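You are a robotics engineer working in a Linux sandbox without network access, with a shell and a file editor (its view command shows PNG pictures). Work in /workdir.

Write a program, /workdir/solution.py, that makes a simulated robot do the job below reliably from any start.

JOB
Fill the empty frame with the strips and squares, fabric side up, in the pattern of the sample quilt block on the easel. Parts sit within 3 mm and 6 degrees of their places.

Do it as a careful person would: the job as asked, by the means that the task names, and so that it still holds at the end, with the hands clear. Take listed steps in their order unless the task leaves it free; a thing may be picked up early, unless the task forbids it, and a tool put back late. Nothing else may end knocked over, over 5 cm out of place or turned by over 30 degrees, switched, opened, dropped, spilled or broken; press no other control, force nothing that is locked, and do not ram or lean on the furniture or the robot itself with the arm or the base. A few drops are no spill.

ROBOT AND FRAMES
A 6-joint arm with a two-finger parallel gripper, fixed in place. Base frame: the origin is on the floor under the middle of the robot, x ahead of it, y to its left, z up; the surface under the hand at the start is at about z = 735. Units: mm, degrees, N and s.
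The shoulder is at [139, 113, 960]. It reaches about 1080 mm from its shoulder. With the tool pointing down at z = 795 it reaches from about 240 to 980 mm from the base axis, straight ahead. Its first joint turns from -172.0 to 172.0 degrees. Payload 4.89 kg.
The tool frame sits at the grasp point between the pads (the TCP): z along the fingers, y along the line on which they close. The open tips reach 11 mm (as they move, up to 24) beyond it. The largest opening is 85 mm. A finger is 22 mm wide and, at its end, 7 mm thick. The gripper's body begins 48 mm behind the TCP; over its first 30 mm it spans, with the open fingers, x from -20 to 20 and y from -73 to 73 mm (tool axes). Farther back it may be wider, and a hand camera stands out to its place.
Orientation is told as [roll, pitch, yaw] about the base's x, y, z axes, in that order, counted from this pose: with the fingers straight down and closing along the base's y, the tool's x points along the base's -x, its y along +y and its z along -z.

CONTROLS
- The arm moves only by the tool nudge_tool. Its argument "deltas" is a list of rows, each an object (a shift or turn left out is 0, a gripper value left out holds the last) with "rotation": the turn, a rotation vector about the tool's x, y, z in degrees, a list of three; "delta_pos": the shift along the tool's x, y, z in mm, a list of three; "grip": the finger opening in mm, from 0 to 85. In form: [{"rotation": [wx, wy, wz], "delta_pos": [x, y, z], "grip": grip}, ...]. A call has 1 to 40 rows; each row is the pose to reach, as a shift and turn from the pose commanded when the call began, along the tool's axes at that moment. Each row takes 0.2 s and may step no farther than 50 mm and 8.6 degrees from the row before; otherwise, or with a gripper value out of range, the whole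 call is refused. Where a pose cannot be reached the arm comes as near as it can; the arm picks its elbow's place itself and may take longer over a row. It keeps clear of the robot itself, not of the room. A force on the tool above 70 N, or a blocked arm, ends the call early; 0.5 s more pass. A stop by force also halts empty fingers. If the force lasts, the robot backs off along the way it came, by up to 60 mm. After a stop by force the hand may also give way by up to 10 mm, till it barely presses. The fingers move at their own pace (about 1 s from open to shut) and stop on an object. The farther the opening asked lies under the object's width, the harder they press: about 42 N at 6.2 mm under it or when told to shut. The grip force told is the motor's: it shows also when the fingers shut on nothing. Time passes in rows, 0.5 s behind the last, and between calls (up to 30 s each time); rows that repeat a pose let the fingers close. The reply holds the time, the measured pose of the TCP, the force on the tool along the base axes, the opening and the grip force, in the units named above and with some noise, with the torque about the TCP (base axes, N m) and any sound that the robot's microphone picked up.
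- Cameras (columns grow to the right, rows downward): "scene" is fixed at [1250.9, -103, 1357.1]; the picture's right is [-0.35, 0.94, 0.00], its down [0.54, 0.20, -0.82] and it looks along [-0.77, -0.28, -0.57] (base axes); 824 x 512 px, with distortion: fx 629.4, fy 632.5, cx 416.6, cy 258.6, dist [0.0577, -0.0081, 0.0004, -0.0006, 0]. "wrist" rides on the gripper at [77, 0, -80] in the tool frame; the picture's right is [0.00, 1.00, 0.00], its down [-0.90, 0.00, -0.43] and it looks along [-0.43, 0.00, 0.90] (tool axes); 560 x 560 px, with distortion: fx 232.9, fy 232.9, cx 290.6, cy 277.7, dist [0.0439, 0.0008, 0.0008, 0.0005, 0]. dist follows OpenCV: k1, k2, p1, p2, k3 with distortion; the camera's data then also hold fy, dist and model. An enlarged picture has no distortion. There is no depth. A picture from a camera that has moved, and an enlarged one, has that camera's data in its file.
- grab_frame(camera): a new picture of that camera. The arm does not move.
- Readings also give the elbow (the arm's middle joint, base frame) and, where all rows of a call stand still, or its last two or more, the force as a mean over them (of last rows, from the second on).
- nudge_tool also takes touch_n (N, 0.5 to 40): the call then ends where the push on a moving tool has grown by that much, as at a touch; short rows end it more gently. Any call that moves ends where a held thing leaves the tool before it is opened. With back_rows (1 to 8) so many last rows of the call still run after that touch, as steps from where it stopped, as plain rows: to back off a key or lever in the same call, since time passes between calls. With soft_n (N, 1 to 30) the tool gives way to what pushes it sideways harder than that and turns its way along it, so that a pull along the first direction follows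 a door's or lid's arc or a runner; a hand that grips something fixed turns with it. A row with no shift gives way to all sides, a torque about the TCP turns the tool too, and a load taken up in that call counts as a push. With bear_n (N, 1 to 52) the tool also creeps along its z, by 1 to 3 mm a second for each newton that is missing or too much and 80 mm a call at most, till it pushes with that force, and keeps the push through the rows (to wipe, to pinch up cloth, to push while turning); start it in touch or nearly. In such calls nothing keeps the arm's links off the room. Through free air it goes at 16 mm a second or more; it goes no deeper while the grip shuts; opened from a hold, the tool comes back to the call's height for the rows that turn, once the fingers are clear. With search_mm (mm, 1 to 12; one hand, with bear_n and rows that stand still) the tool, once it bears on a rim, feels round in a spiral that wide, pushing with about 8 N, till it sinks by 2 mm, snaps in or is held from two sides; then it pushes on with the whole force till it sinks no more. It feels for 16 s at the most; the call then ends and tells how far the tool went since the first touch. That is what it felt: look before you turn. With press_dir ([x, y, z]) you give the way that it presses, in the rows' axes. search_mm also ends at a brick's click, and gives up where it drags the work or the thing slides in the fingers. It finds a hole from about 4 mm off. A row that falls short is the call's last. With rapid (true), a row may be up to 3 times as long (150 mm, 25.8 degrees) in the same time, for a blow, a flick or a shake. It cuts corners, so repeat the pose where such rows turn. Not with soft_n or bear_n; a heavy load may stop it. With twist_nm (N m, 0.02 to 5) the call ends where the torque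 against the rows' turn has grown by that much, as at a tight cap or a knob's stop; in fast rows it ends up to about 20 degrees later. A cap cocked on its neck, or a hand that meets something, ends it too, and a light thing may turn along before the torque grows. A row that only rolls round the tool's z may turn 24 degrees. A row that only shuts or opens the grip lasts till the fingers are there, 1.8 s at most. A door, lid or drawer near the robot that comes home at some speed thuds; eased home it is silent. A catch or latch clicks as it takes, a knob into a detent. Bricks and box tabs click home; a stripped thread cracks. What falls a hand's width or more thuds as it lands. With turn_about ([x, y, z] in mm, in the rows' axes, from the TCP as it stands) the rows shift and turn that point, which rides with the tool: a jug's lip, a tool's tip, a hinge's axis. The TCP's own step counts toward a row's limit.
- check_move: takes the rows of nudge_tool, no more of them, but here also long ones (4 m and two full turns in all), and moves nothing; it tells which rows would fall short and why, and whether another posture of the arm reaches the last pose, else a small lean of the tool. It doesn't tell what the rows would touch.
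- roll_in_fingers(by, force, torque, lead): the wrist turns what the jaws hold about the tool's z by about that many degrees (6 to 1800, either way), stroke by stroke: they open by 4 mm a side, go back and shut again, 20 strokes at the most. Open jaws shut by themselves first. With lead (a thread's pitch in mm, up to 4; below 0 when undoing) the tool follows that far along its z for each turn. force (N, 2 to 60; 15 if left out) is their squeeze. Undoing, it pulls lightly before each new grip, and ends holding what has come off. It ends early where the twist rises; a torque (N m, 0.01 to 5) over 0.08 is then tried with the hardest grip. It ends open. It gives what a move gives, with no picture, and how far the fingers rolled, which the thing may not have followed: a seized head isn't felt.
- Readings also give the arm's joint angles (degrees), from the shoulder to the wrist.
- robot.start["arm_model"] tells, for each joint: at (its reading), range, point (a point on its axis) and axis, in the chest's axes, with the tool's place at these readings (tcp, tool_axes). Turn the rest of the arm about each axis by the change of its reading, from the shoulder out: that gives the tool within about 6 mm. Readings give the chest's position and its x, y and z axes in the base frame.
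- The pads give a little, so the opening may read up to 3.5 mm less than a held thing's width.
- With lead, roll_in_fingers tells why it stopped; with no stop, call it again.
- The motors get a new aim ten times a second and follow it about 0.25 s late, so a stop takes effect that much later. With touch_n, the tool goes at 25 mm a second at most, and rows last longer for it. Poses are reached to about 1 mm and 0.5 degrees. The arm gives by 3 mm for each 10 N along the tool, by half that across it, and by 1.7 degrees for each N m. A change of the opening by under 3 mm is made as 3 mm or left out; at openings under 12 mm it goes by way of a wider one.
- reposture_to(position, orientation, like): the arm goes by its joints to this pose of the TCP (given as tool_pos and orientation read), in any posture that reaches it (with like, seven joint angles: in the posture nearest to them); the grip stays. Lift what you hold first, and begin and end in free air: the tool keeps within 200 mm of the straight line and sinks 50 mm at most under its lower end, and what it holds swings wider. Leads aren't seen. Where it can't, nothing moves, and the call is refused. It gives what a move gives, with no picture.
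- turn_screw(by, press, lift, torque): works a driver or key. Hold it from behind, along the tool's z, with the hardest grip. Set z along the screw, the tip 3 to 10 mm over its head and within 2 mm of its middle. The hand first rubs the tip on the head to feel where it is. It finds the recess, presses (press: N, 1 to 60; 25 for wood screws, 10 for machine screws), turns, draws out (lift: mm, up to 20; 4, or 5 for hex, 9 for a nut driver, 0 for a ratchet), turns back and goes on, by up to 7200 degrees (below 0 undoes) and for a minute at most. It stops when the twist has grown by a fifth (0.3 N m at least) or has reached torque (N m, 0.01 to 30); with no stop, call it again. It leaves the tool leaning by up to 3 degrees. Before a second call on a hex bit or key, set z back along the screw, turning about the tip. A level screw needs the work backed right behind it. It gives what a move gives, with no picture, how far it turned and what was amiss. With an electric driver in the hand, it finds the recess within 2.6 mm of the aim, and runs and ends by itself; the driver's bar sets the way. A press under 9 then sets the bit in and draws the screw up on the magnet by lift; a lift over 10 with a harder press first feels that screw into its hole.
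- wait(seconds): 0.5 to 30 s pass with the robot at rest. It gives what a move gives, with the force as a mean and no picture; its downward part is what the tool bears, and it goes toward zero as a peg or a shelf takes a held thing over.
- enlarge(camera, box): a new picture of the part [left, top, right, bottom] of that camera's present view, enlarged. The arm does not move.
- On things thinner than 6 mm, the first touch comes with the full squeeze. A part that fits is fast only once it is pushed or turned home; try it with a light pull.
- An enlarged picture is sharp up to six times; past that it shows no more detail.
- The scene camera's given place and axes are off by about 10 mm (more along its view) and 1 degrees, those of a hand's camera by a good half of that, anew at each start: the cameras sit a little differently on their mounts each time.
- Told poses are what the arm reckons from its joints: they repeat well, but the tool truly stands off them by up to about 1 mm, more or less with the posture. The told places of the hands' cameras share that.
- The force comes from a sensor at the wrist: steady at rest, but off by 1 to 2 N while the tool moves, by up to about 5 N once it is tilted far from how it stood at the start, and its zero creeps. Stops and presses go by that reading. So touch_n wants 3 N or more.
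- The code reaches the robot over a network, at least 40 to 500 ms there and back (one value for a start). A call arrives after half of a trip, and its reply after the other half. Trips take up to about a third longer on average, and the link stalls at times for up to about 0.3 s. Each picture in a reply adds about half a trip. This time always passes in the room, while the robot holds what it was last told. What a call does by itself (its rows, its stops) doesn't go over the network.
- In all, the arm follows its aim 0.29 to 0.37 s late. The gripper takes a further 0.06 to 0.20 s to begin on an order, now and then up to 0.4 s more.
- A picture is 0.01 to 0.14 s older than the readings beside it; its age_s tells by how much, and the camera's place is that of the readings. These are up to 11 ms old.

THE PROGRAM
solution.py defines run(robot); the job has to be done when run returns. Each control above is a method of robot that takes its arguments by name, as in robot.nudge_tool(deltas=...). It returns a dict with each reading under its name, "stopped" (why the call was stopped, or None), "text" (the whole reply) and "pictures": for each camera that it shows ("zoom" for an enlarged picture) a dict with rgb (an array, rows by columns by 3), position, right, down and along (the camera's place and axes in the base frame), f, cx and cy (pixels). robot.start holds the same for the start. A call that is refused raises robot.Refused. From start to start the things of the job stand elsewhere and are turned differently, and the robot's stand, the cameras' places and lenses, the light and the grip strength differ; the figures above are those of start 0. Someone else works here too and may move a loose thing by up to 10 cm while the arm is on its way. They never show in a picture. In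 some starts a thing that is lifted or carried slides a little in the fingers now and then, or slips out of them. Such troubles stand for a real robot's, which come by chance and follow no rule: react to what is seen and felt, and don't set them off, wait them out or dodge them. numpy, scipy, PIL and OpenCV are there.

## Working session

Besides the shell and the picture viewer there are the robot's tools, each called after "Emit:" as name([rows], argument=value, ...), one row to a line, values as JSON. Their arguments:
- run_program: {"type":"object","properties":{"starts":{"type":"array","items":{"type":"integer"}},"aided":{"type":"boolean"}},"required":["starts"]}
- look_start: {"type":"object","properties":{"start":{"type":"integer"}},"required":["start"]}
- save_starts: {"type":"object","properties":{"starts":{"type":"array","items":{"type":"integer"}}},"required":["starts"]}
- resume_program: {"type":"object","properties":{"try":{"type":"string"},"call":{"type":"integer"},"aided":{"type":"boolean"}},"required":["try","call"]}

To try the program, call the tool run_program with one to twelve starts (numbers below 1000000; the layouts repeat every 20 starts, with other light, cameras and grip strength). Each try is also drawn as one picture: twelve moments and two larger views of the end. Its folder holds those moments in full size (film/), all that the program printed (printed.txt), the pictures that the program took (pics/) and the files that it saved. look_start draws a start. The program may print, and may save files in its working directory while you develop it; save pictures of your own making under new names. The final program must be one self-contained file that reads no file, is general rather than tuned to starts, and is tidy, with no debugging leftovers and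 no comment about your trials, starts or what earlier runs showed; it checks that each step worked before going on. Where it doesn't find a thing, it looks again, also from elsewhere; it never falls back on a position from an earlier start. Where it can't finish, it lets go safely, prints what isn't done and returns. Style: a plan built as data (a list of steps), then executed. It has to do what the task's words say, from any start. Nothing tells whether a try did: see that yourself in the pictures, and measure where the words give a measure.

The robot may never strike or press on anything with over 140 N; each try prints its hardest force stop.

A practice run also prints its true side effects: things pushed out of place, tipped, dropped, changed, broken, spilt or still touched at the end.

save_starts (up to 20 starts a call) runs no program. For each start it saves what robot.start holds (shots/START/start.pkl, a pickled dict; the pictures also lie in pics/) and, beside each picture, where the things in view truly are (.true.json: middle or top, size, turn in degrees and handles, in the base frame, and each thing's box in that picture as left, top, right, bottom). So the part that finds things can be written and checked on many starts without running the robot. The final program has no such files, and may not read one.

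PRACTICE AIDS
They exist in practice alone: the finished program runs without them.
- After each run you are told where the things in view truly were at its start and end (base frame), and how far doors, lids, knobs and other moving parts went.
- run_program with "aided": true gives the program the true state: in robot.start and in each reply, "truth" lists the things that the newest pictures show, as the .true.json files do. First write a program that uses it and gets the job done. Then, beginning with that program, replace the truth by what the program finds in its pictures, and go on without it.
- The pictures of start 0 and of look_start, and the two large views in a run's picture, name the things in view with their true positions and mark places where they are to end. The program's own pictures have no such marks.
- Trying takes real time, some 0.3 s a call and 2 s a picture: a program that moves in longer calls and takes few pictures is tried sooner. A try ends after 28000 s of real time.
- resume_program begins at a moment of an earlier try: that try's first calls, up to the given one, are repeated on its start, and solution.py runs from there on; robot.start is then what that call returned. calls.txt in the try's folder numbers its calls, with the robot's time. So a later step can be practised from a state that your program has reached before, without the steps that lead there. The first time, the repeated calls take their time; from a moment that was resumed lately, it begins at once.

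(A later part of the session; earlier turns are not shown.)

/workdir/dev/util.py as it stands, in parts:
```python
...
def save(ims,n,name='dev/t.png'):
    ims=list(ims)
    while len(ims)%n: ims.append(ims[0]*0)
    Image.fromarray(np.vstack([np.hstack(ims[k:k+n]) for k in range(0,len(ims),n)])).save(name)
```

Emit:
run_program(starts=[100,101,102,103,104,105,106,107,108,109])

```text
start 100: the program ran to its end; ended at 649 s after 324 calls; force stops 0; side effects: none; picture: runs/026_start100/film.png
truly, at the start (base frame, mm): empty frame middle [515.0, -435.0, 744.0], turned 173.0 degrees; red square middle [608.0, -293.0, 744.0], turned 29.0 degrees; white square middle [749.0, -647.0, 744.0], turned -110.0 degrees; yellow short strip middle [357.0, -322.0, 744.0], turned -23.0 degrees; teal short strip middle [665.0, -472.0, 744.0], turned -145.0 degrees; blue short strip middle [755.0, -453.0, 744.0], turned -33.0 degrees; pink short strip middle [759.0, -544.0, 744.0], turned 153.0 degrees; orange strip middle [753.0, -341.0, 744.0], turned -176.0 degrees; green strip middle [504.0, -282.0, 744.0], turned 135.0 degrees; purple long strip middle [399.0, -623.0, 744.0], turned 141.0 degrees; yellow long strip middle [340.0, -424.0, 744.0], turned -91.0 degrees; pink long strip middle [756.0, -294.0, 744.0], turned -180.0 degrees
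truly, at the end (base frame, mm): empty frame middle [514.0, -435.0, 744.0], turned 173.0 degrees; red square middle [527.0, -424.0, 755.0], turned -7.0 degrees; white square middle [524.0, -448.0, 755.0], turned -97.0 degrees; yellow short strip middle [501.0, -433.0, 755.0], turned 83.0 degrees; teal short strip middle [518.0, -399.0, 755.0], turned 173.0 degrees; blue short strip middle [552.0, -428.0, 755.0], turned -97.0 degrees; pink short strip middle [521.0, -473.0, 755.0], turned 173.0 degrees; orange strip middle [477.0, -430.0, 755.0], turned -97.0 degrees; green strip middle [522.0, -375.0, 755.0], turned 173.0 degrees; purple long strip middle [575.0, -430.0, 755.0], turned 83.0 degrees; yellow long strip middle [517.0, -496.0, 755.0], turned 173.0 degrees; pink long strip middle [454.0, -428.0, 755.0], turned -97.0 degrees; quilt block sample middle [579.0, -674.0, 830.0], turned 174.0 degrees
The block is laid.

start 101: the program ran to its end; ended at 628 s after 299 calls; force stops 0; side effects: none; picture: runs/026_start101/film.png
truly, at the start (base frame, mm): empty frame middle [351.0, -484.0, 744.0], turned 2.0 degrees; red square middle [161.0, -477.0, 744.0], turned -73.0 degrees; white square middle [588.0, -579.0, 744.0], turned 24.0 degrees; yellow short strip middle [443.0, -320.0, 744.0], turned -95.0 degrees; teal short strip middle [640.0, -629.0, 744.0], turned -83.0 degrees; blue short strip middle [655.0, -403.0, 744.0], turned 5.0 degrees; pink short strip middle [580.0, -651.0, 744.0], turned -69.0 degrees; orange strip middle [504.0, -380.0, 744.0], turned -177.0 degrees; green strip middle [289.0, -348.0, 744.0], turned 11.0 degrees; purple long strip middle [387.0, -635.0, 744.0], turned 14.0 degrees; yellow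 long strip middle [152.0, -344.0, 744.0], turned -86.0 degrees; pink long strip middle [533.0, -465.0, 744.0], turned -170.0 degrees
truly, at the end (base frame, mm): empty frame middle [351.0, -484.0, 744.0], turned 2.0 degrees; red square middle [363.0, -471.0, 755.0], turned -88.0 degrees; white square middle [363.0, -495.0, 755.0], turned 2.0 degrees; yellow short strip middle [339.0, -485.0, 755.0], turned 92.0 degrees; teal short strip middle [349.0, -447.0, 755.0], turned 2.0 degrees; blue short strip middle [387.0, -471.0, 755.0], turned 92.0 degrees; pink short strip middle [365.0, -520.0, 755.0], turned 2.0 degrees; orange strip middle [315.0, -485.0, 755.0], turned -88.0 degrees; green strip middle [348.0, -423.0, 755.0], turned 2.0 degrees; purple long strip middle [411.0, -469.0, 755.0], turned 92.0 degrees; yellow long strip middle [366.0, -544.0, 755.0], turned 2.0 degrees; pink long strip middle [291.0, -487.0, 755.0], turned 92.0 degrees; quilt block sample middle [396.0, -775.0, 830.0], turned -178.0 degrees
The block is laid.

start 102: the program ran to its end; ended at 711 s after 319 calls; force stops 0; side effects: none; picture: runs/026_start102/film.png
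truly, at the start (base frame, mm): empty frame middle [439.0, -411.0, 744.0], turned 93.0 degrees; red square middle [304.0, -504.0, 744.0], turned -143.0 degrees; white square middle [443.0, -542.0, 744.0], turned -51.0 degrees; yellow short strip middle [375.0, -540.0, 744.0], turned 147.0 degrees; teal short strip middle [630.0, -640.0, 744.0], turned -102.0 degrees; blue short strip middle [518.0, -575.0, 744.0], turned -99.0 degrees; pink short strip middle [617.0, -558.0, 744.0], turned -103.0 degrees; orange strip middle [652.0, -337.0, 744.0], turned 0.0 degrees; green strip middle [216.0, -489.0, 744.0], turned 30.0 degrees; purple long strip middle [266.0, -592.0, 744.0], turned 49.0 degrees; yellow long strip middle [252.0, -411.0, 744.0], turned 164.0 degrees; pink long strip middle [623.0, -435.0, 744.0], turned -179.0 degrees
truly, at the end (base frame, mm): empty frame middle [438.0, -411.0, 744.0], turned 93.0 degrees; red square middle [450.0, -397.0, 755.0], turned -177.0 degrees; white square middle [451.0, -422.0, 755.0], turned -88.0 degrees; yellow short strip middle [426.0, -411.0, 755.0], turned -87.0 degrees; teal short strip middle [437.0, -374.0, 755.0], turned -177.0 degrees; blue short strip middle [474.0, -397.0, 755.0], turned -87.0 degrees; pink short strip middle [452.0, -447.0, 755.0], turned -177.0 degrees; orange strip middle [402.0, -412.0, 755.0], turned -87.0 degrees; green strip middle [436.0, -350.0, 755.0], turned 3.0 degrees; purple long strip middle [498.0, -395.0, 755.0], turned 93.0 degrees; yellow long strip middle [454.0, -471.0, 755.0], turned -177.0 degrees; pink long strip middle [378.0, -413.0, 755.0], turned -87.0 degrees; quilt block sample middle [423.0, -727.0, 830.0], turned -178.0 degrees
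The block is laid.

start 103: the program ran to its end; ended at 628 s after 327 calls; force stops 0; side effects: none; picture: runs/026_start103/film.png
truly, at the start (base frame, mm): empty frame middle [472.0, -541.0, 744.0], turned 175.0 degrees; red square middle [229.0, -744.0, 744.0], turned -53.0 degrees; white square middle [652.0, -708.0, 744.0], turned -32.0 degrees; yellow short strip middle [323.0, -530.0, 744.0], turned -22.0 degrees; teal short strip middle [682.0, -407.0, 744.0], turned 52.0 degrees; blue short strip middle [679.0, -501.0, 744.0], turned 25.0 degrees; pink short strip middle [617.0, -651.0, 744.0], turned -159.0 degrees; orange strip middle [420.0, -389.0, 744.0], turned 178.0 degrees; green strip middle [310.0, -393.0, 744.0], turned -145.0 degrees; purple long strip middle [293.0, -629.0, 744.0], turned -172.0 degrees; yellow long strip middle [218.0, -508.0, 744.0], turned 65.0 degrees; pink long strip middle [720.0, -568.0, 744.0], turned 175.0 degrees; quilt block sample middle [444.0, -799.0, 830.0], turned -161.0 degrees
truly, at the end (base frame, mm): empty frame middle [472.0, -541.0, 744.0], turned 175.0 degrees; red square middle [486.0, -530.0, 755.0], turned -95.0 degrees; white square middle [484.0, -554.0, 755.0], turned -5.0 degrees; yellow short strip middle [460.0, -541.0, 755.0], turned 85.0 degrees; teal short strip middle [476.0, -505.0, 755.0], turned -5.0 degrees; blue short strip middle [510.0, -533.0, 755.0], turned 85.0 degrees; pink short strip middle [481.0, -579.0, 755.0], turned 175.0 degrees; orange strip middle [436.0, -539.0, 755.0], turned -95.0 degrees; green strip middle [478.0, -481.0, 755.0], turned 175.0 degrees; purple long strip middle [534.0, -534.0, 755.0], turned -95.0 degrees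; yellow long strip middle [479.0, -602.0, 755.0], turned -5.0 degrees; pink long strip middle [412.0, -536.0, 755.0], turned -95.0 degrees; quilt block sample middle [444.0, -799.0, 830.0], turned -161.0 degrees; lantern roof middle [790.0, -665.0, 761.0], turned -176.0 degrees
The block is laid.

start 104: the program ran to its end; ended at 649 s after 320 calls; force stops 0; side effects: none; picture: runs/026_start104/film.png
truly, at the start (base frame, mm): empty frame middle [492.0, -406.0, 744.0], turned 174.0 degrees; red square middle [667.0, -285.0, 744.0], turned 11.0 degrees; white square middle [410.0, -275.0, 744.0], turned 75.0 degrees; yellow short strip middle [483.0, -562.0, 744.0], turned 20.0 degrees; teal short strip middle [698.0, -519.0, 744.0], turned 32.0 degrees; blue short strip middle [610.0, -568.0, 744.0], turned -140.0 degrees; pink short strip middle [758.0, -295.0, 744.0], turned -166.0 degrees; orange strip middle [499.0, -261.0, 744.0], turned -162.0 degrees; green strip middle [292.0, -286.0, 744.0], turned -47.0 degrees; purple long strip middle [378.0, -555.0, 744.0], turned -160.0 degrees; yellow long strip middle [306.0, -436.0, 744.0], turned 88.0 degrees; pink long strip middle [675.0, -461.0, 744.0], turned -176.0 degrees; quilt block sample middle [411.0, -711.0, 830.0], turned -162.0 degrees
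truly, at the end (base frame, mm): empty frame middle [492.0, -407.0, 744.0], turned 174.0 degrees; red square middle [505.0, -395.0, 755.0], turned -6.0 degrees; white square middle [502.0, -420.0, 755.0], turned 83.0 degrees; yellow short strip middle [479.0, -405.0, 755.0], turned 84.0 degrees; teal short strip middle [496.0, -370.0, 755.0], turned -6.0 degrees; blue short strip middle [529.0, -399.0, 755.0], turned -96.0 degrees; pink short strip middle [500.0, -444.0, 755.0], turned 174.0 degrees; orange strip middle [455.0, -402.0, 755.0], turned -96.0 degrees; green strip middle [498.0, -346.0, 755.0], turned -6.0 degrees; purple long strip middle [553.0, -401.0, 755.0], turned -96.0 degrees; yellow long strip middle [497.0, -468.0, 755.0], turned 174.0 degrees; pink long strip middle [432.0, -400.0, 755.0], turned -96.0 degrees; quilt block sample middle [411.0, -711.0, 830.0], turned -162.0 degrees
The block is laid.

start 105: the program ran to its end; ended at 611 s after 315 calls; force stops 0; side effects: none; picture: runs/026_start105/film.png
truly, at the start (base frame, mm): empty frame middle [302.0, -445.0, 744.0], turned 178.0 degrees; red square middle [229.0, -323.0, 744.0], turned -75.0 degrees; white square middle [488.0, -426.0, 744.0], turned 105.0 degrees; yellow short strip middle [371.0, -589.0, 744.0], turned 15.0 degrees; teal short strip middle [516.0, -500.0, 744.0], turned -155.0 degrees; blue short strip middle [479.0, -334.0, 744.0], turned 158.0 degrees; pink short strip middle [568.0, -615.0, 744.0], turned 72.0 degrees; orange strip middle [645.0, -461.0, 744.0], turned 93.0 degrees; green strip middle [135.0, -307.0, 744.0], turned 28.0 degrees; purple long strip middle [151.0, -638.0, 744.0], turned -122.0 degrees; yellow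 long strip middle [129.0, -438.0, 744.0], turned 93.0 degrees; pink long strip middle [442.0, -544.0, 744.0], turned 90.0 degrees; quilt block sample middle [330.0, -719.0, 830.0], turned 180.0 degrees
truly, at the end (base frame, mm): empty frame middle [256.0, -463.0, 744.0], turned 179.0 degrees; red square middle [269.0, -451.0, 755.0], turned -91.0 degrees; white square middle [268.0, -476.0, 755.0], turned 90.0 degrees; yellow short strip middle [244.0, -464.0, 755.0], turned 89.0 degrees; teal short strip middle [257.0, -427.0, 755.0], turned 179.0 degrees; blue short strip middle [293.0, -452.0, 755.0], turned -91.0 degrees; pink short strip middle [268.0, -500.0, 755.0], turned -1.0 degrees; orange strip middle [220.0, -463.0, 755.0], turned 89.0 degrees; green strip middle [257.0, -403.0, 755.0], turned -1.0 degrees; purple long strip middle [317.0, -452.0, 755.0], turned 89.0 degrees; yellow long strip middle [268.0, -524.0, 755.0], turned 179.0 degrees; pink long strip middle [196.0, -462.0, 755.0], turned 89.0 degrees; quilt block sample middle [330.0, -719.0, 830.0], turned 180.0 degrees
lay the white square: the arm was stopped: stopped in row 12: the held thing left the tool; the commanded pose is now the measured one
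The block is laid.

start 106: the program ran to its end; ended at 645 s after 331 calls; force stops 0; side effects: none; picture: runs/026_start106/film.png
truly, at the start (base frame, mm): empty frame middle [377.0, 469.0, 744.0], turned -5.0 degrees; red square middle [500.0, 327.0, 744.0], turned -94.0 degrees; white square middle [387.0, 313.0, 744.0], turned -63.0 degrees; yellow short strip middle [523.0, 552.0, 744.0], turned 175.0 degrees; teal short strip middle [185.0, 416.0, 744.0], turned -44.0 degrees; blue short strip middle [269.0, 333.0, 744.0], turned -174.0 degrees; orange strip middle [137.0, 590.0, 744.0], turned -64.0 degrees; green strip middle [537.0, 420.0, 744.0], turned 177.0 degrees; purple long strip middle [515.0, 702.0, 744.0], turned 35.0 degrees; yellow long strip middle [620.0, 482.0, 744.0], turned -91.0 degrees; pink long strip middle [160.0, 499.0, 744.0], turned 9.0 degrees; quilt block sample middle [344.0, 660.0, 830.0], turned 2.0 degrees; battery tea light middle [-30.0, 435.0, 753.0], turned 0.0 degrees
truly, at the end (base frame, mm): empty frame middle [377.0, 469.0, 744.0], turned -5.0 degrees; red square middle [364.0, 458.0, 755.0], turned -95.0 degrees; white square middle [366.0, 483.0, 755.0], turned -95.0 degrees; yellow short strip middle [390.0, 469.0, 755.0], turned 85.0 degrees; teal short strip middle [374.0, 433.0, 755.0], turned -5.0 degrees; blue short strip middle [339.0, 460.0, 755.0], turned -95.0 degrees; pink short strip middle [368.0, 507.0, 755.0], turned -5.0 degrees; orange strip middle [413.0, 467.0, 755.0], turned -95.0 degrees; green strip middle [372.0, 409.0, 755.0], turned 175.0 degrees; purple long strip middle [316.0, 462.0, 755.0], turned 85.0 degrees; yellow long strip middle [369.0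, 531.0, 755.0], turned -5.0 degrees; pink long strip middle [437.0, 465.0, 755.0], turned -95.0 degrees; quilt block sample middle [344.0, 660.0, 830.0], turned 2.0 degrees
truly, parts that move: star punch lever turns from 0 (shut) to 54 (open) degrees: -0 at the start, -0 to -0 on the way, -0 at the end
The block is laid.

start 107: the program ran to its end; ended at 637 s after 345 calls; force stops 0; side effects: none; picture: runs/026_start107/film.png
truly, at the start (base frame, mm): empty frame middle [485.0, -430.0, 744.0], turned 180.0 degrees; red square middle [516.0, -288.0, 744.0], turned 2.0 degrees; white square middle [729.0, -528.0, 744.0], turned 69.0 degrees; yellow short strip middle [239.0, -604.0, 744.0], turned 73.0 degrees; teal short strip middle [621.0, -565.0, 744.0], turned -178.0 degrees; blue short strip middle [711.0, -438.0, 744.0], turned 79.0 degrees; pink short strip middle [529.0, -557.0, 744.0], turned 6.0 degrees; orange strip middle [796.0, -377.0, 744.0], turned -173.0 degrees; green strip middle [326.0, -287.0, 744.0], turned -67.0 degrees; purple long strip middle [369.0, -570.0, 744.0], turned 169.0 degrees; yellow long strip middle [288.0, -415.0, 744.0], turned 82.0 degrees; pink long strip middle [639.0, -350.0, 744.0], turned -93.0 degrees
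truly, at the end (base frame, mm): empty frame middle [484.0, -431.0, 744.0], turned 180.0 degrees; red square middle [497.0, -419.0, 755.0], turned -1.0 degrees; white square middle [497.0, -444.0, 755.0], turned 90.0 degrees; yellow short strip middle [472.0, -431.0, 755.0], turned 90.0 degrees; teal short strip middle [485.0, -394.0, 755.0], turned 180.0 degrees; blue short strip middle [521.0, -420.0, 755.0], turned 90.0 degrees; pink short strip middle [496.0, -468.0, 755.0], turned 0.0 degrees; orange strip middle [448.0, -431.0, 755.0], turned -90.0 degrees; green strip middle [484.0, -370.0, 755.0], turned 0.0 degrees; purple long strip middle [545.0, -419.0, 755.0], turned 90.0 degrees; yellow long strip middle [495.0, -492.0, 755.0], turned 0.0 degrees; pink long strip middle [424.0, -431.0, 755.0], turned -90.0 degrees; quilt block sample middle [496.0, -702.0, 830.0], turned 172.0 degrees
lay the pink strip of 6 cells: the arm was stopped: stopped in row 5: the held thing left the tool; the commanded pose is now the measured one
The block is laid.

start 108: the program ran to its end; ended at 698 s after 334 calls; force stops 0; side effects: none; picture: runs/026_start108/film.png
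truly, at the start (base frame, mm): empty frame middle [368.0, -465.0, 744.0], turned -178.0 degrees; red square middle [251.0, -344.0, 744.0], turned -168.0 degrees; white square middle [405.0, -617.0, 744.0], turned -21.0 degrees; yellow short strip middle [557.0, -623.0, 744.0], turned 167.0 degrees; teal short strip middle [527.0, -551.0, 744.0], turned -43.0 degrees; blue short strip middle [528.0, -471.0, 744.0], turned 8.0 degrees; pink short strip middle [313.0, -624.0, 744.0], turned -40.0 degrees; orange strip middle [544.0, -324.0, 744.0], turned 115.0 degrees; green strip middle [409.0, -326.0, 744.0], turned 17.0 degrees; purple long strip middle [199.0, -636.0, 744.0], turned 114.0 degrees; yellow long strip middle [190.0, -363.0, 744.0], turned 73.0 degrees; pink long strip middle [664.0, -457.0, 744.0], turned -167.0 degrees; quilt block sample middle [365.0, -755.0, 830.0], turned 178.0 degrees
truly, at the end (base frame, mm): empty frame middle [369.0, -465.0, 744.0], turned -179.0 degrees; red square middle [381.0, -452.0, 755.0], turned -179.0 degrees; white square middle [381.0, -477.0, 755.0], turned 1.0 degrees; yellow short strip middle [356.0, -466.0, 755.0], turned 91.0 degrees; teal short strip middle [369.0, -429.0, 755.0], turned 1.0 degrees; blue short strip middle [405.0, -453.0, 755.0], turned 91.0 degrees; pink short strip middle [382.0, -502.0, 755.0], turned 1.0 degrees; orange strip middle [332.0, -466.0, 755.0], turned 91.0 degrees; green strip middle [368.0, -405.0, 755.0], turned 1.0 degrees; purple long strip middle [429.0, -452.0, 755.0], turned 91.0 degrees; yellow long strip middle [383.0, -526.0, 755.0], turned 1.0 degrees; pink long strip middle [308.0, -466.0, 755.0], turned -89.0 degrees; quilt block sample middle [365.0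, -755.0, 830.0], turned 178.0 degrees
lay the yellow strip of 5 cells: the arm was stopped: stopped in row 14: the held thing left the tool; the commanded pose is now the measured one
The block is laid.

start 109: the program ran to its end; ended at 645 s after 353 calls; force stops 0; side effects: none; picture: runs/026_start109/film.png
truly, at the start (base frame, mm): empty frame middle [363.0, -489.0, 744.0], turned 180.0 degrees; red square middle [325.0, -663.0, 744.0], turned -66.0 degrees; white square middle [286.0, -360.0, 744.0], turned 124.0 degrees; yellow short strip middle [459.0, -359.0, 744.0], turned 32.0 degrees; teal short strip middle [581.0, -549.0, 744.0], turned 100.0 degrees; blue short strip middle [516.0, -537.0, 744.0], turned -89.0 degrees; pink short strip middle [556.0, -649.0, 744.0], turned -177.0 degrees; orange strip middle [552.0, -417.0, 744.0], turned 164.0 degrees; green strip middle [173.0, -321.0, 744.0], turned 40.0 degrees; purple long strip middle [216.0, -714.0, 744.0], turned -120.0 degrees; yellow long strip middle [211.0, -492.0, 744.0], turned -64.0 degrees; pink long strip middle [683.0, -435.0, 744.0], turned 114.0 degrees; battery tea light middle [780.0, -435.0, 753.0], turned -180.0 degrees; lantern roof middle [740.0, -615.0, 761.0], turned -176.0 degrees
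truly, at the end (base frame, mm): empty frame middle [354.0, -554.0, 744.0], turned 179.0 degrees; red square middle [366.0, -542.0, 755.0], turned -91.0 degrees; white square middle [365.0, -566.0, 755.0], turned 89.0 degrees; yellow short strip middle [341.0, -554.0, 755.0], turned -91.0 degrees; teal short strip middle [355.0, -517.0, 755.0], turned 179.0 degrees; blue short strip middle [391.0, -543.0, 755.0], turned -91.0 degrees; pink short strip middle [365.0, -591.0, 755.0], turned 179.0 degrees; orange strip middle [317.0, -554.0, 755.0], turned -91.0 degrees; green strip middle [355.0, -493.0, 755.0], turned -1.0 degrees; purple long strip middle [415.0, -543.0, 755.0], turned -91.0 degrees; yellow long strip middle [365.0, -615.0, 755.0], turned -1.0 degrees; pink long strip middle [293.0, -553.0, 755.0], turned 89.0 degrees; quilt block sample middle [372.0, -779.0, 830.0], turned -176.0 degrees
measure the frame: the views of the frame do not agree
The block is laid.
```

```bash
cd /workdir; ls runs/026_start105 runs/026_start105/film; cat runs/026_start105/printed.txt; python3 - <<'P'
from PIL import Image
a=[Image.open(f'/workdir/runs/026_start{n}/film.png').crop((0,0,1280,600)) for n in (105,109)]
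im=Image.new('RGB',(1280,1200)); im.paste(a[0],(0,0)); im.paste(a[1],(0,600)); im.save('/workdir/dev/t.png')
P
```

```text
runs/026_start105:
calls.txt
film
film.png
pics
printed.txt
solution.py

runs/026_start105/film:
00_0s.png
01_19s.png
02_42s.png
03_88s.png
04_111s.png
05_146s.png
06_184s.png
07_232s.png
08_292s.png
09_405s.png
10_502s.png
11_611s.png
lay the white square: the arm was stopped: stopped in row 12: the held thing left the tool; the commanded pose is now the measured one
The block is laid.
```

View /workdir/dev/t.png

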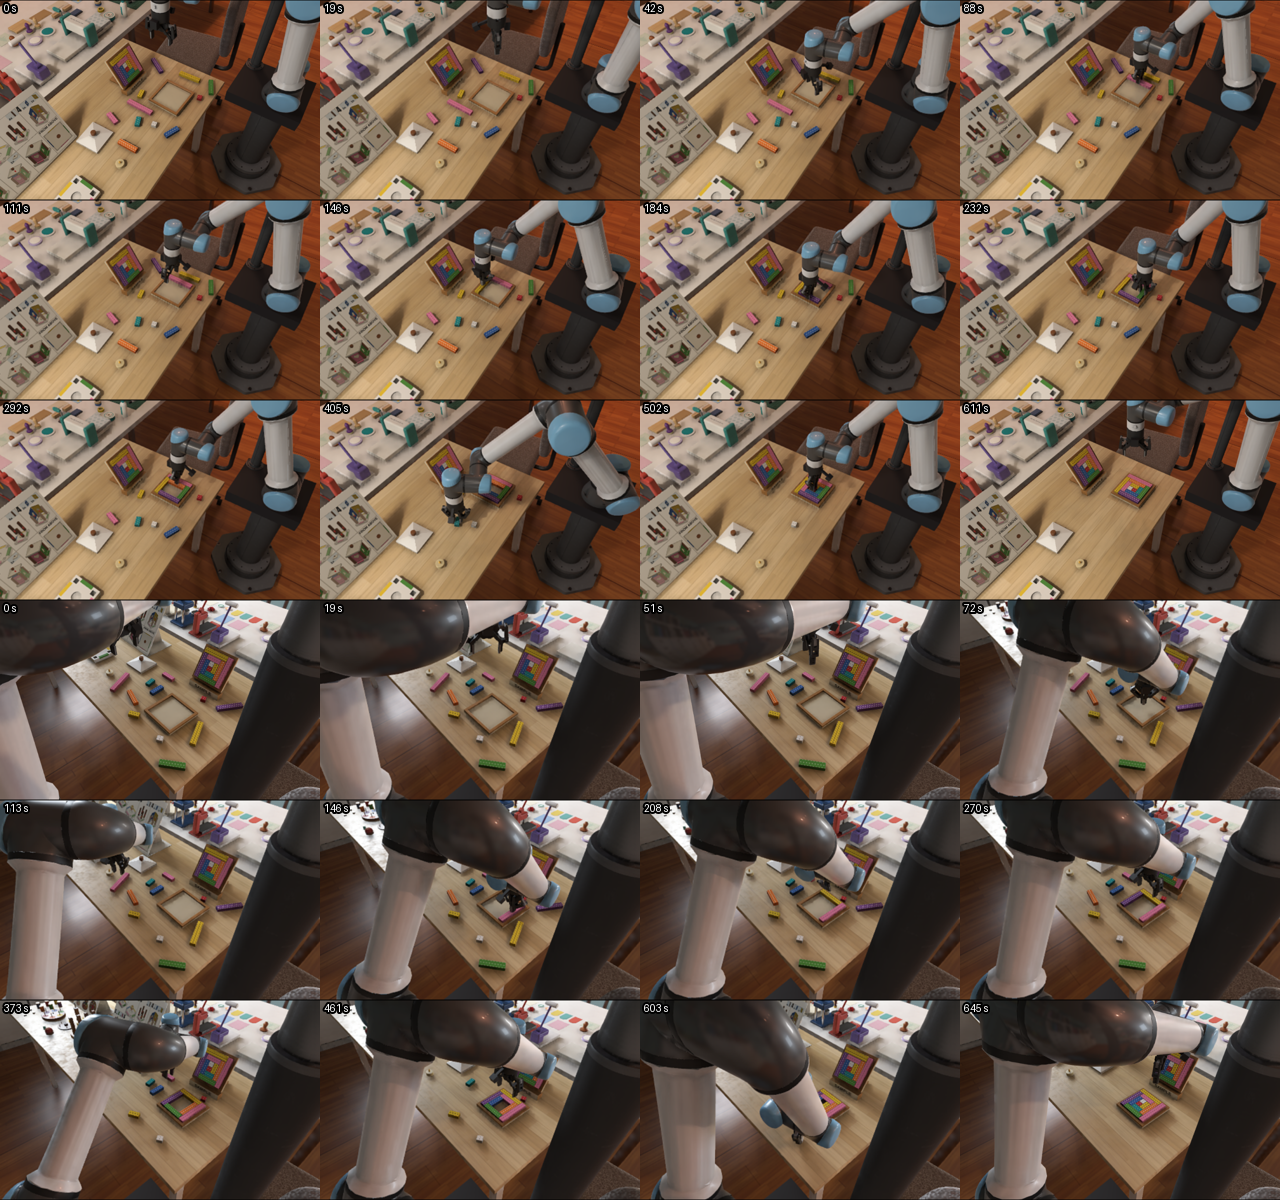

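Emit:
run_program(starts=[110,111,112,113,114,115,116,117,118,119])

```text
start 110: the program ran to its end; ended at 730 s after 371 calls; force stops 0; side effects: none; picture: runs/027_start110/film.png
truly, at the start (base frame, mm): empty frame middle [385.0, -576.0, 744.0], turned 171.0 degrees; red square middle [256.0, -603.0, 744.0], turned 145.0 degrees; white square middle [341.0, -439.0, 744.0], turned 6.0 degrees; yellow short strip middle [184.0, -442.0, 744.0], turned -167.0 degrees; teal short strip middle [481.0, -716.0, 744.0], turned 79.0 degrees; blue short strip middle [576.0, -473.0, 744.0], turned -8.0 degrees; pink short strip middle [610.0, -643.0, 744.0], turned 117.0 degrees; orange strip middle [675.0, -454.0, 744.0], turned -101.0 degrees; green strip middle [194.0, -561.0, 744.0], turned 93.0 degrees; purple long strip middle [206.0, -674.0, 744.0], turned 13.0 degrees; yellow long strip middle [192.0, -816.0, 744.0], turned -84.0 degrees; pink long strip middle [613.0, -559.0, 744.0], turned 179.0 degrees; battery tea light middle [780.0, -535.0, 753.0], turned -180.0 degrees
truly, at the end (base frame, mm): empty frame middle [386.0, -576.0, 744.0], turned 171.0 degrees; red square middle [400.0, -566.0, 755.0], turned 171.0 degrees; white square middle [396.0, -590.0, 755.0], turned -9.0 degrees; yellow short strip middle [374.0, -575.0, 755.0], turned -99.0 degrees; teal short strip middle [392.0, -540.0, 755.0], turned -9.0 degrees; blue short strip middle [424.0, -571.0, 755.0], turned 81.0 degrees; pink short strip middle [392.0, -614.0, 755.0], turned 171.0 degrees; orange strip middle [350.0, -571.0, 755.0], turned -99.0 degrees; green strip middle [396.0, -516.0, 755.0], turned 171.0 degrees; purple long strip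 middle [448.0, -575.0, 755.0], turned 81.0 degrees; yellow long strip middle [388.0, -638.0, 755.0], turned -9.0 degrees; pink long strip middle [326.0, -567.0, 755.0], turned -99.0 degrees; quilt block sample middle [405.0, -853.0, 830.0], turned -165.0 degrees
lay the yellow strip of 5 cells: the arm was stopped: stopped in row 7: the held thing left the tool; the commanded pose is now the measured one
The block is laid.

start 111: the program ran to its end; ended at 656 s after 347 calls; force stops 0; side effects: none; picture: runs/027_start111/film.png
truly, at the start (base frame, mm): empty frame middle [470.0, -466.0, 744.0], turned 6.0 degrees; red square middle [423.0, -651.0, 744.0], turned -149.0 degrees; white square middle [530.0, -677.0, 744.0], turned -43.0 degrees; yellow short strip middle [482.0, -600.0, 744.0], turned -43.0 degrees; teal short strip middle [591.0, -630.0, 744.0], turned 27.0 degrees; blue short strip middle [632.0, -425.0, 744.0], turned -25.0 degrees; pink short strip middle [675.0, -685.0, 744.0], turned -178.0 degrees; orange strip middle [773.0, -455.0, 744.0], turned -142.0 degrees; green strip middle [269.0, -567.0, 744.0], turned 99.0 degrees; purple long strip middle [273.0, -692.0, 744.0], turned -149.0 degrees; yellow long strip middle [316.0, -436.0, 744.0], turned 127.0 degrees; pink long strip middle [671.0, -565.0, 744.0], turned 174.0 degrees
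truly, at the end (base frame, mm): empty frame middle [470.0, -466.0, 744.0], turned 6.0 degrees; red square middle [480.0, -452.0, 755.0], turned -174.0 degrees; white square middle [483.0, -477.0, 755.0], turned -84.0 degrees; yellow short strip middle [458.0, -467.0, 755.0], turned 96.0 degrees; teal short strip middle [467.0, -430.0, 755.0], turned 6.0 degrees; blue short strip middle [505.0, -451.0, 755.0], turned -84.0 degrees; pink short strip middle [486.0, -501.0, 755.0], turned -174.0 degrees; orange strip middle [434.0, -470.0, 755.0], turned -84.0 degrees; green strip middle [465.0, -406.0, 755.0], turned -174.0 degrees; purple long strip middle [529.0, -448.0, 755.0], turned -84.0 degrees; yellow long strip middle [489.0, -525.0, 755.0], turned -174.0 degrees; pink long strip middle [410.0, -472.0, 755.0], turned -84.0 degrees; quilt block sample middle [455.0, -817.0, 830.0], turned -161.0 degrees
lay the white square: the arm was stopped: stopped in row 7: the held thing left the tool; the commanded pose is now the measured one
The block is laid.

start 112: the program ran to its end; ended at 562 s after 293 calls; force stops 0; side effects: none; picture: runs/027_start112/film.png
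truly, at the start (base frame, mm): empty frame middle [622.0, -1.0, 744.0], turned -135.0 degrees; red square middle [463.0, 29.0, 744.0], turned 6.0 degrees; white square middle [684.0, 320.0, 744.0], turned 168.0 degrees; yellow short strip middle [887.0, -47.0, 744.0], turned 3.0 degrees; teal short strip middle [481.0, -75.0, 744.0], turned 145.0 degrees; blue short strip middle [871.0, 95.0, 744.0], turned -18.0 degrees; pink short strip middle [599.0, -169.0, 744.0], turned 164.0 degrees; orange strip middle [558.0, 164.0, 744.0], turned -125.0 degrees; green strip middle [365.0, -79.0, 744.0], turned -75.0 degrees; purple long strip middle [620.0, -323.0, 744.0], turned -164.0 degrees; yellow long strip middle [471.0, -196.0, 744.0], turned 123.0 degrees; pink long strip middle [703.0, 182.0, 744.0], turned -160.0 degrees; battery tea light middle [859.0, 315.0, 753.0], turned -135.0 degrees
truly, at the end (base frame, mm): empty frame middle [622.0, 0.0, 744.0], turned -136.0 degrees; red square middle [622.0, 17.0, 755.0], turned 44.0 degrees; white square middle [639.0, 0.0, 755.0], turned 134.0 degrees; yellow short strip middle [614.0, -9.0, 755.0], turned -46.0 degrees; teal short strip middle [597.0, 26.0, 755.0], turned -136.0 degrees; blue short strip middle [640.0, 34.0, 755.0], turned -46.0 degrees; pink short strip middle [656.0, -18.0, 755.0], turned -136.0 degrees; orange strip middle [596.0, -25.0, 755.0], turned -46.0 degrees; green strip middle [580.0, 43.0, 755.0], turned -136.0 degrees; purple long strip middle [657.0, 51.0, 755.0], turned -46.0 degrees; yellow long strip middle [673.0, -35.0, 755.0], turned 44.0 degrees; pink long strip middle [579.0, -43.0, 755.0], turned 134.0 degrees; quilt block sample middle [811.0, -216.0, 830.0], turned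 -151.0 degrees
The block is laid.

start 113: the program ran to its end; ended at 711 s after 358 calls; force stops 0; side effects: none; picture: runs/027_start113/film.png
truly, at the start (base frame, mm): empty frame middle [341.0, -443.0, 744.0], turned -91.0 degrees; red square middle [328.0, -777.0, 744.0], turned 134.0 degrees; white square middle [499.0, -621.0, 744.0], turned -170.0 degrees; yellow short strip middle [361.0, -305.0, 744.0], turned 148.0 degrees; teal short strip middle [591.0, -661.0, 744.0], turned -39.0 degrees; blue short strip middle [382.0, -576.0, 744.0], turned -169.0 degrees; pink short strip middle [512.0, -349.0, 744.0], turned -29.0 degrees; orange strip middle [676.0, -446.0, 744.0], turned -129.0 degrees; green strip middle [167.0, -362.0, 744.0], turned -44.0 degrees; purple long strip middle [251.0, -622.0, 744.0], turned -4.0 degrees; yellow long strip middle [172.0, -533.0, 744.0], turned -56.0 degrees; pink long strip middle [519.0, -529.0, 744.0], turned 153.0 degrees
truly, at the end (base frame, mm): empty frame middle [341.0, -443.0, 744.0], turned -91.0 degrees; red square middle [353.0, -431.0, 755.0], turned 89.0 degrees; white square middle [353.0, -455.0, 755.0], turned 179.0 degrees; yellow short strip middle [329.0, -444.0, 755.0], turned -91.0 degrees; teal short strip middle [342.0, -407.0, 755.0], turned 179.0 degrees; blue short strip middle [378.0, -432.0, 755.0], turned -91.0 degrees; pink short strip middle [353.0, -480.0, 755.0], turned -1.0 degrees; orange strip middle [305.0, -442.0, 755.0], turned 89.0 degrees; green strip middle [343.0, -383.0, 755.0], turned -1.0 degrees; purple long strip middle [402.0, -431.0, 755.0], turned -91.0 degrees; yellow long strip middle [353.0, -504.0, 755.0], turned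 -1.0 degrees; pink long strip middle [281.0, -442.0, 755.0], turned 89.0 degrees; quilt block sample middle [460.0, -758.0, 830.0], turned -179.0 degrees
truly, parts that move: crank embosser platen slides from 0 (shut) to 250 (open) mm: 0 at the start, 0 to 0 on the way, 0 at the end; crank embosser folder flap turns from 0 (shut) to 105 (open) degrees: -0 at the start, -0 to -0 on the way, -0 at the end
lay the white square: the arm was stopped: stopped in row 7: the held thing left the tool; the commanded pose is now the measured one
The block is laid.

start 114: the program ran to its end; ended at 603 s after 301 calls; force stops 0; side effects: none; picture: runs/027_start114/film.png
truly, at the start (base frame, mm): empty frame middle [612.0, 4.0, 744.0], turned -135.0 degrees; red square middle [555.0, -221.0, 744.0], turned -176.0 degrees; white square middle [863.0, -15.0, 744.0], turned 39.0 degrees; yellow short strip middle [763.0, -49.0, 744.0], turned -172.0 degrees; teal short strip middle [589.0, 228.0, 744.0], turned -5.0 degrees; blue short strip middle [761.0, 42.0, 744.0], turned 129.0 degrees; pink short strip middle [817.0, 100.0, 744.0], turned 96.0 degrees; orange strip middle [665.0, 218.0, 744.0], turned -130.0 degrees; green strip middle [679.0, -128.0, 744.0], turned -167.0 degrees; purple long strip middle [487.0, 86.0, 744.0], turned -169.0 degrees; yellow long strip middle [412.0, -33.0, 744.0], turned -146.0 degrees; pink long strip middle [726.0, 208.0, 744.0], turned -132.0 degrees; quilt block sample middle [831.0, -210.0, 830.0], turned -165.0 degrees
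truly, at the end (base frame, mm): empty frame middle [611.0, 3.0, 744.0], turned -135.0 degrees; red square middle [611.0, 21.0, 755.0], turned -135.0 degrees; white square middle [628.0, 4.0, 755.0], turned 45.0 degrees; yellow short strip middle [602.0, -5.0, 755.0], turned 135.0 degrees; teal short strip middle [586.0, 30.0, 755.0], turned 45.0 degrees; blue short strip middle [629.0, 37.0, 755.0], turned 135.0 degrees; pink short strip middle [645.0, -14.0, 755.0], turned 45.0 degrees; orange strip middle [585.0, -22.0, 755.0], turned -45.0 degrees; green strip middle [568.0, 46.0, 755.0], turned -135.0 degrees; purple long strip middle [645.0, 55.0, 755.0], turned 135.0 degrees; yellow long strip middle [662.0, -31.0, 755.0], turned -135.0 degrees; pink long strip middle [569.0, -39.0, 755.0], turned -45.0 degrees; quilt block sample middle [831.0, -210.0, 830.0], turned -165.0 degrees
The block is laid.

start 115: the program ran to its end; ended at 801 s after 346 calls; force stops 0; side effects: none; picture: runs/027_start115/film.png
truly, at the start (base frame, mm): empty frame middle [409.0, -566.0, 744.0], turned -95.0 degrees; red square middle [196.0, -801.0, 744.0], turned -142.0 degrees; white square middle [552.0, -818.0, 744.0], turned -19.0 degrees; yellow short strip middle [559.0, -752.0, 744.0], turned -3.0 degrees; teal short strip middle [730.0, -539.0, 744.0], turned -25.0 degrees; blue short strip middle [444.0, -423.0, 744.0], turned -156.0 degrees; pink short strip middle [636.0, -705.0, 744.0], turned 145.0 degrees; orange strip middle [614.0, -480.0, 744.0], turned -88.0 degrees; green strip middle [327.0, -412.0, 744.0], turned -151.0 degrees; purple long strip middle [269.0, -798.0, 744.0], turned -75.0 degrees; yellow long strip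 middle [228.0, -635.0, 744.0], turned -64.0 degrees; pink long strip middle [594.0, -624.0, 744.0], turned -161.0 degrees
truly, at the end (base frame, mm): empty frame middle [409.0, -566.0, 744.0], turned -95.0 degrees; red square middle [423.0, -554.0, 755.0], turned 175.0 degrees; white square middle [421.0, -578.0, 755.0], turned -5.0 degrees; yellow short strip middle [397.0, -564.0, 755.0], turned 85.0 degrees; teal short strip middle [413.0, -529.0, 755.0], turned -5.0 degrees; blue short strip middle [447.0, -557.0, 755.0], turned -95.0 degrees; pink short strip middle [418.0, -603.0, 755.0], turned 175.0 degrees; orange strip middle [373.0, -562.0, 755.0], turned -95.0 degrees; green strip middle [416.0, -505.0, 755.0], turned 175.0 degrees; purple long strip middle [471.0, -559.0, 755.0], turned -95.0 degrees; yellow long strip middle [416.0, -627.0, 755.0], turned -5.0 degrees; pink long strip middle [349.0, -560.0, 755.0], turned -95.0 degrees; quilt block sample middle [423.0, -875.0, 830.0], turned -170.0 degrees
lay the yellow strip of 5 cells: the arm was stopped: stopped in row 5: the held thing left the tool; the commanded pose is now the measured one
lay the teal strip of 2 cells: the arm was stopped: stopped in row 5: the held thing left the tool; the commanded pose is now the measured one
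The block is laid.

start 116: the program ran to its end; ended at 831 s after 358 calls; force stops 0; side effects: none; picture: runs/027_start116/film.png
truly, at the start (base frame, mm): empty frame middle [404.0, -595.0, 744.0], turned -178.0 degrees; red square middle [345.0, -467.0, 744.0], turned 148.0 degrees; white square middle [475.0, -476.0, 744.0], turned -17.0 degrees; yellow short strip middle [266.0, -502.0, 744.0], turned 159.0 degrees; teal short strip middle [647.0, -474.0, 744.0], turned -101.0 degrees; blue short strip middle [505.0, -415.0, 744.0], turned 165.0 degrees; pink short strip middle [601.0, -640.0, 744.0], turned 19.0 degrees; orange strip middle [590.0, -846.0, 744.0], turned -36.0 degrees; green strip middle [471.0, -730.0, 744.0], turned -173.0 degrees; purple long strip middle [222.0, -750.0, 744.0], turned -125.0 degrees; yellow long strip middle [227.0, -613.0, 744.0], turned -129.0 degrees; pink long strip middle [733.0, -569.0, 744.0], turned 53.0 degrees
truly, at the end (base frame, mm): empty frame middle [404.0, -595.0, 744.0], turned -178.0 degrees; red square middle [416.0, -582.0, 755.0], turned -178.0 degrees; white square middle [417.0, -607.0, 755.0], turned 2.0 degrees; yellow short strip middle [392.0, -596.0, 755.0], turned -88.0 degrees; teal short strip middle [403.0, -559.0, 755.0], turned -178.0 degrees; blue short strip middle [440.0, -582.0, 755.0], turned -88.0 degrees; pink short strip middle [417.0, -631.0, 755.0], turned 2.0 degrees; orange strip middle [368.0, -597.0, 755.0], turned 92.0 degrees; green strip middle [402.0, -535.0, 755.0], turned -178.0 degrees; purple long strip middle [464.0, -581.0, 755.0], turned -88.0 degrees; yellow long strip middle [419.0, -655.0, 755.0], turned -178.0 degrees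; pink long strip middle [344.0, -598.0, 755.0], turned 92.0 degrees; quilt block sample middle [389.0, -869.0, 830.0], turned -157.0 degrees
lay the purple strip of 5 cells: the purple strip of 5 cells was not gripped
The block is laid.

start 117: the program ran to its end; ended at 658 s after 317 calls; force stops 0; side effects: none; picture: runs/027_start117/film.png
truly, at the start (base frame, mm): empty frame middle [397.0, -468.0, 744.0], turned 169.0 degrees; red square middle [264.0, -553.0, 744.0], turned -28.0 degrees; white square middle [479.0, -310.0, 744.0], turned 125.0 degrees; yellow short strip middle [193.0, -776.0, 744.0], turned -86.0 degrees; teal short strip middle [542.0, -490.0, 744.0], turned -79.0 degrees; blue short strip middle [365.0, -309.0, 744.0], turned 148.0 degrees; pink short strip middle [621.0, -463.0, 744.0], turned -120.0 degrees; orange strip middle [611.0, -377.0, 744.0], turned -27.0 degrees; green strip middle [216.0, -328.0, 744.0], turned 179.0 degrees; purple long strip middle [276.0, -629.0, 744.0], turned -163.0 degrees; yellow long strip middle [205.0, -435.0, 744.0], turned 143.0 degrees; pink long strip middle [587.0, -635.0, 744.0], turned 103.0 degrees; quilt block sample middle [316.0, -764.0, 830.0], turned 176.0 degrees
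truly, at the end (base frame, mm): empty frame middle [397.0, -469.0, 744.0], turned 169.0 degrees; red square middle [412.0, -459.0, 755.0], turned -11.0 degrees; white square middle [407.0, -483.0, 755.0], turned 169.0 degrees; yellow short strip middle [385.0, -466.0, 755.0], turned 79.0 degrees; teal short strip middle [405.0, -433.0, 755.0], turned -11.0 degrees; blue short strip middle [436.0, -465.0, 755.0], turned -101.0 degrees; pink short strip middle [402.0, -507.0, 755.0], turned 169.0 degrees; orange strip middle [362.0, -462.0, 755.0], turned -101.0 degrees; green strip middle [410.0, -410.0, 755.0], turned 169.0 degrees; purple long strip middle [459.0, -469.0, 755.0], turned -101.0 degrees; yellow long strip middle [398.0, -531.0, 755.0], turned 169.0 degrees; pink long strip middle [338.0, -458.0, 755.0], turned 79.0 degrees; quilt block sample middle [316.0, -764.0, 830.0], turned 176.0 degrees
truly, parts that move: crank embosser folder flap turns from 0 (shut) to 105 (open) degrees: -0 at the start, -0 to -0 on the way, -0 at the end; crank embosser platen slides from 0 (shut) to 250 (open) mm: 0 at the start, 0 to 0 on the way, 0 at the end
lay the yellow strip of 2 cells: the arm was stopped: stopped in row 11: the held thing left the tool; the commanded pose is now the measured one
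The block is laid.

start 118: the program ran to its end; ended at 569 s after 311 calls; force stops 0; side effects: none; picture: runs/027_start118/film.png
truly, at the start (base frame, mm): empty frame middle [435.0, -480.0, 744.0], turned 180.0 degrees; red square middle [362.0, -335.0, 744.0], turned 41.0 degrees; white square middle [673.0, -369.0, 744.0], turned -109.0 degrees; yellow short strip middle [420.0, -298.0, 744.0], turned -68.0 degrees; teal short strip middle [679.0, -674.0, 744.0], turned -45.0 degrees; blue short strip middle [595.0, -683.0, 744.0], turned 167.0 degrees; pink short strip middle [603.0, -544.0, 744.0], turned -84.0 degrees; orange strip middle [580.0, -400.0, 744.0], turned -78.0 degrees; green strip middle [219.0, -380.0, 744.0], turned 115.0 degrees; purple long strip middle [334.0, -600.0, 744.0], turned -175.0 degrees; yellow long strip middle [236.0, -520.0, 744.0], turned 86.0 degrees; pink long strip middle [668.0, -478.0, 744.0], turned 179.0 degrees; quilt block sample middle [430.0, -747.0, 830.0], turned -164.0 degrees
truly, at the end (base frame, mm): empty frame middle [435.0, -479.0, 744.0], turned 180.0 degrees; red square middle [446.0, -467.0, 755.0], turned 0.0 degrees; white square middle [446.0, -492.0, 755.0], turned -90.0 degrees; yellow short strip middle [422.0, -479.0, 755.0], turned -90.0 degrees; teal short strip middle [434.0, -443.0, 755.0], turned 0.0 degrees; blue short strip middle [471.0, -468.0, 755.0], turned 90.0 degrees; pink short strip middle [447.0, -516.0, 755.0], turned 0.0 degrees; orange strip middle [398.0, -480.0, 755.0], turned -90.0 degrees; green strip middle [434.0, -419.0, 755.0], turned 180.0 degrees; purple long strip middle [495.0, -467.0, 755.0], turned -90.0 degrees; yellow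 long strip middle [447.0, -540.0, 755.0], turned 0.0 degrees; pink long strip middle [374.0, -480.0, 755.0], turned -90.0 degrees; quilt block sample middle [430.0, -747.0, 830.0], turned -164.0 degrees
The block is laid.

start 119: the program ran to its end; ended at 683 s after 303 calls; force stops 0; side effects: none; picture: runs/027_start119/film.png
truly, at the start (base frame, mm): empty frame middle [435.0, -480.0, 744.0], turned 180.0 degrees; red square middle [688.0, -567.0, 744.0], turned -116.0 degrees; white square middle [535.0, -607.0, 744.0], turned 81.0 degrees; yellow short strip middle [303.0, -597.0, 744.0], turned 4.0 degrees; teal short strip middle [595.0, -600.0, 744.0], turned -168.0 degrees; blue short strip middle [520.0, -325.0, 744.0], turned 116.0 degrees; pink short strip middle [597.0, -444.0, 744.0], turned 168.0 degrees; orange strip middle [695.0, -339.0, 744.0], turned 42.0 degrees; green strip middle [264.0, -404.0, 744.0], turned -127.0 degrees; purple long strip middle [232.0, -683.0, 744.0], turned 140.0 degrees; yellow long strip middle [231.0, -505.0, 744.0], turned 165.0 degrees; pink long strip middle [739.0, -503.0, 744.0], turned 4.0 degrees; quilt block sample middle [430.0, -774.0, 830.0], turned -174.0 degrees
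truly, at the end (base frame, mm): empty frame middle [436.0, -480.0, 744.0], turned -180.0 degrees; red square middle [447.0, -467.0, 755.0], turned -90.0 degrees; white square middle [448.0, -492.0, 755.0], turned 90.0 degrees; yellow short strip middle [423.0, -480.0, 755.0], turned 90.0 degrees; teal short strip middle [436.0, -443.0, 755.0], turned -180.0 degrees; blue short strip middle [472.0, -469.0, 755.0], turned 90.0 degrees; pink short strip middle [448.0, -517.0, 755.0], turned -180.0 degrees; orange strip middle [399.0, -480.0, 755.0], turned 90.0 degrees; green strip middle [436.0, -419.0, 755.0], turned -180.0 degrees; purple long strip middle [496.0, -468.0, 755.0], turned 90.0 degrees; yellow long strip middle [448.0, -541.0, 755.0], turned -180.0 degrees; pink long strip middle [375.0, -480.0, 755.0], turned 90.0 degrees; quilt block sample middle [430.0, -774.0, 830.0], turned -174.0 degrees
The block is laid.
```

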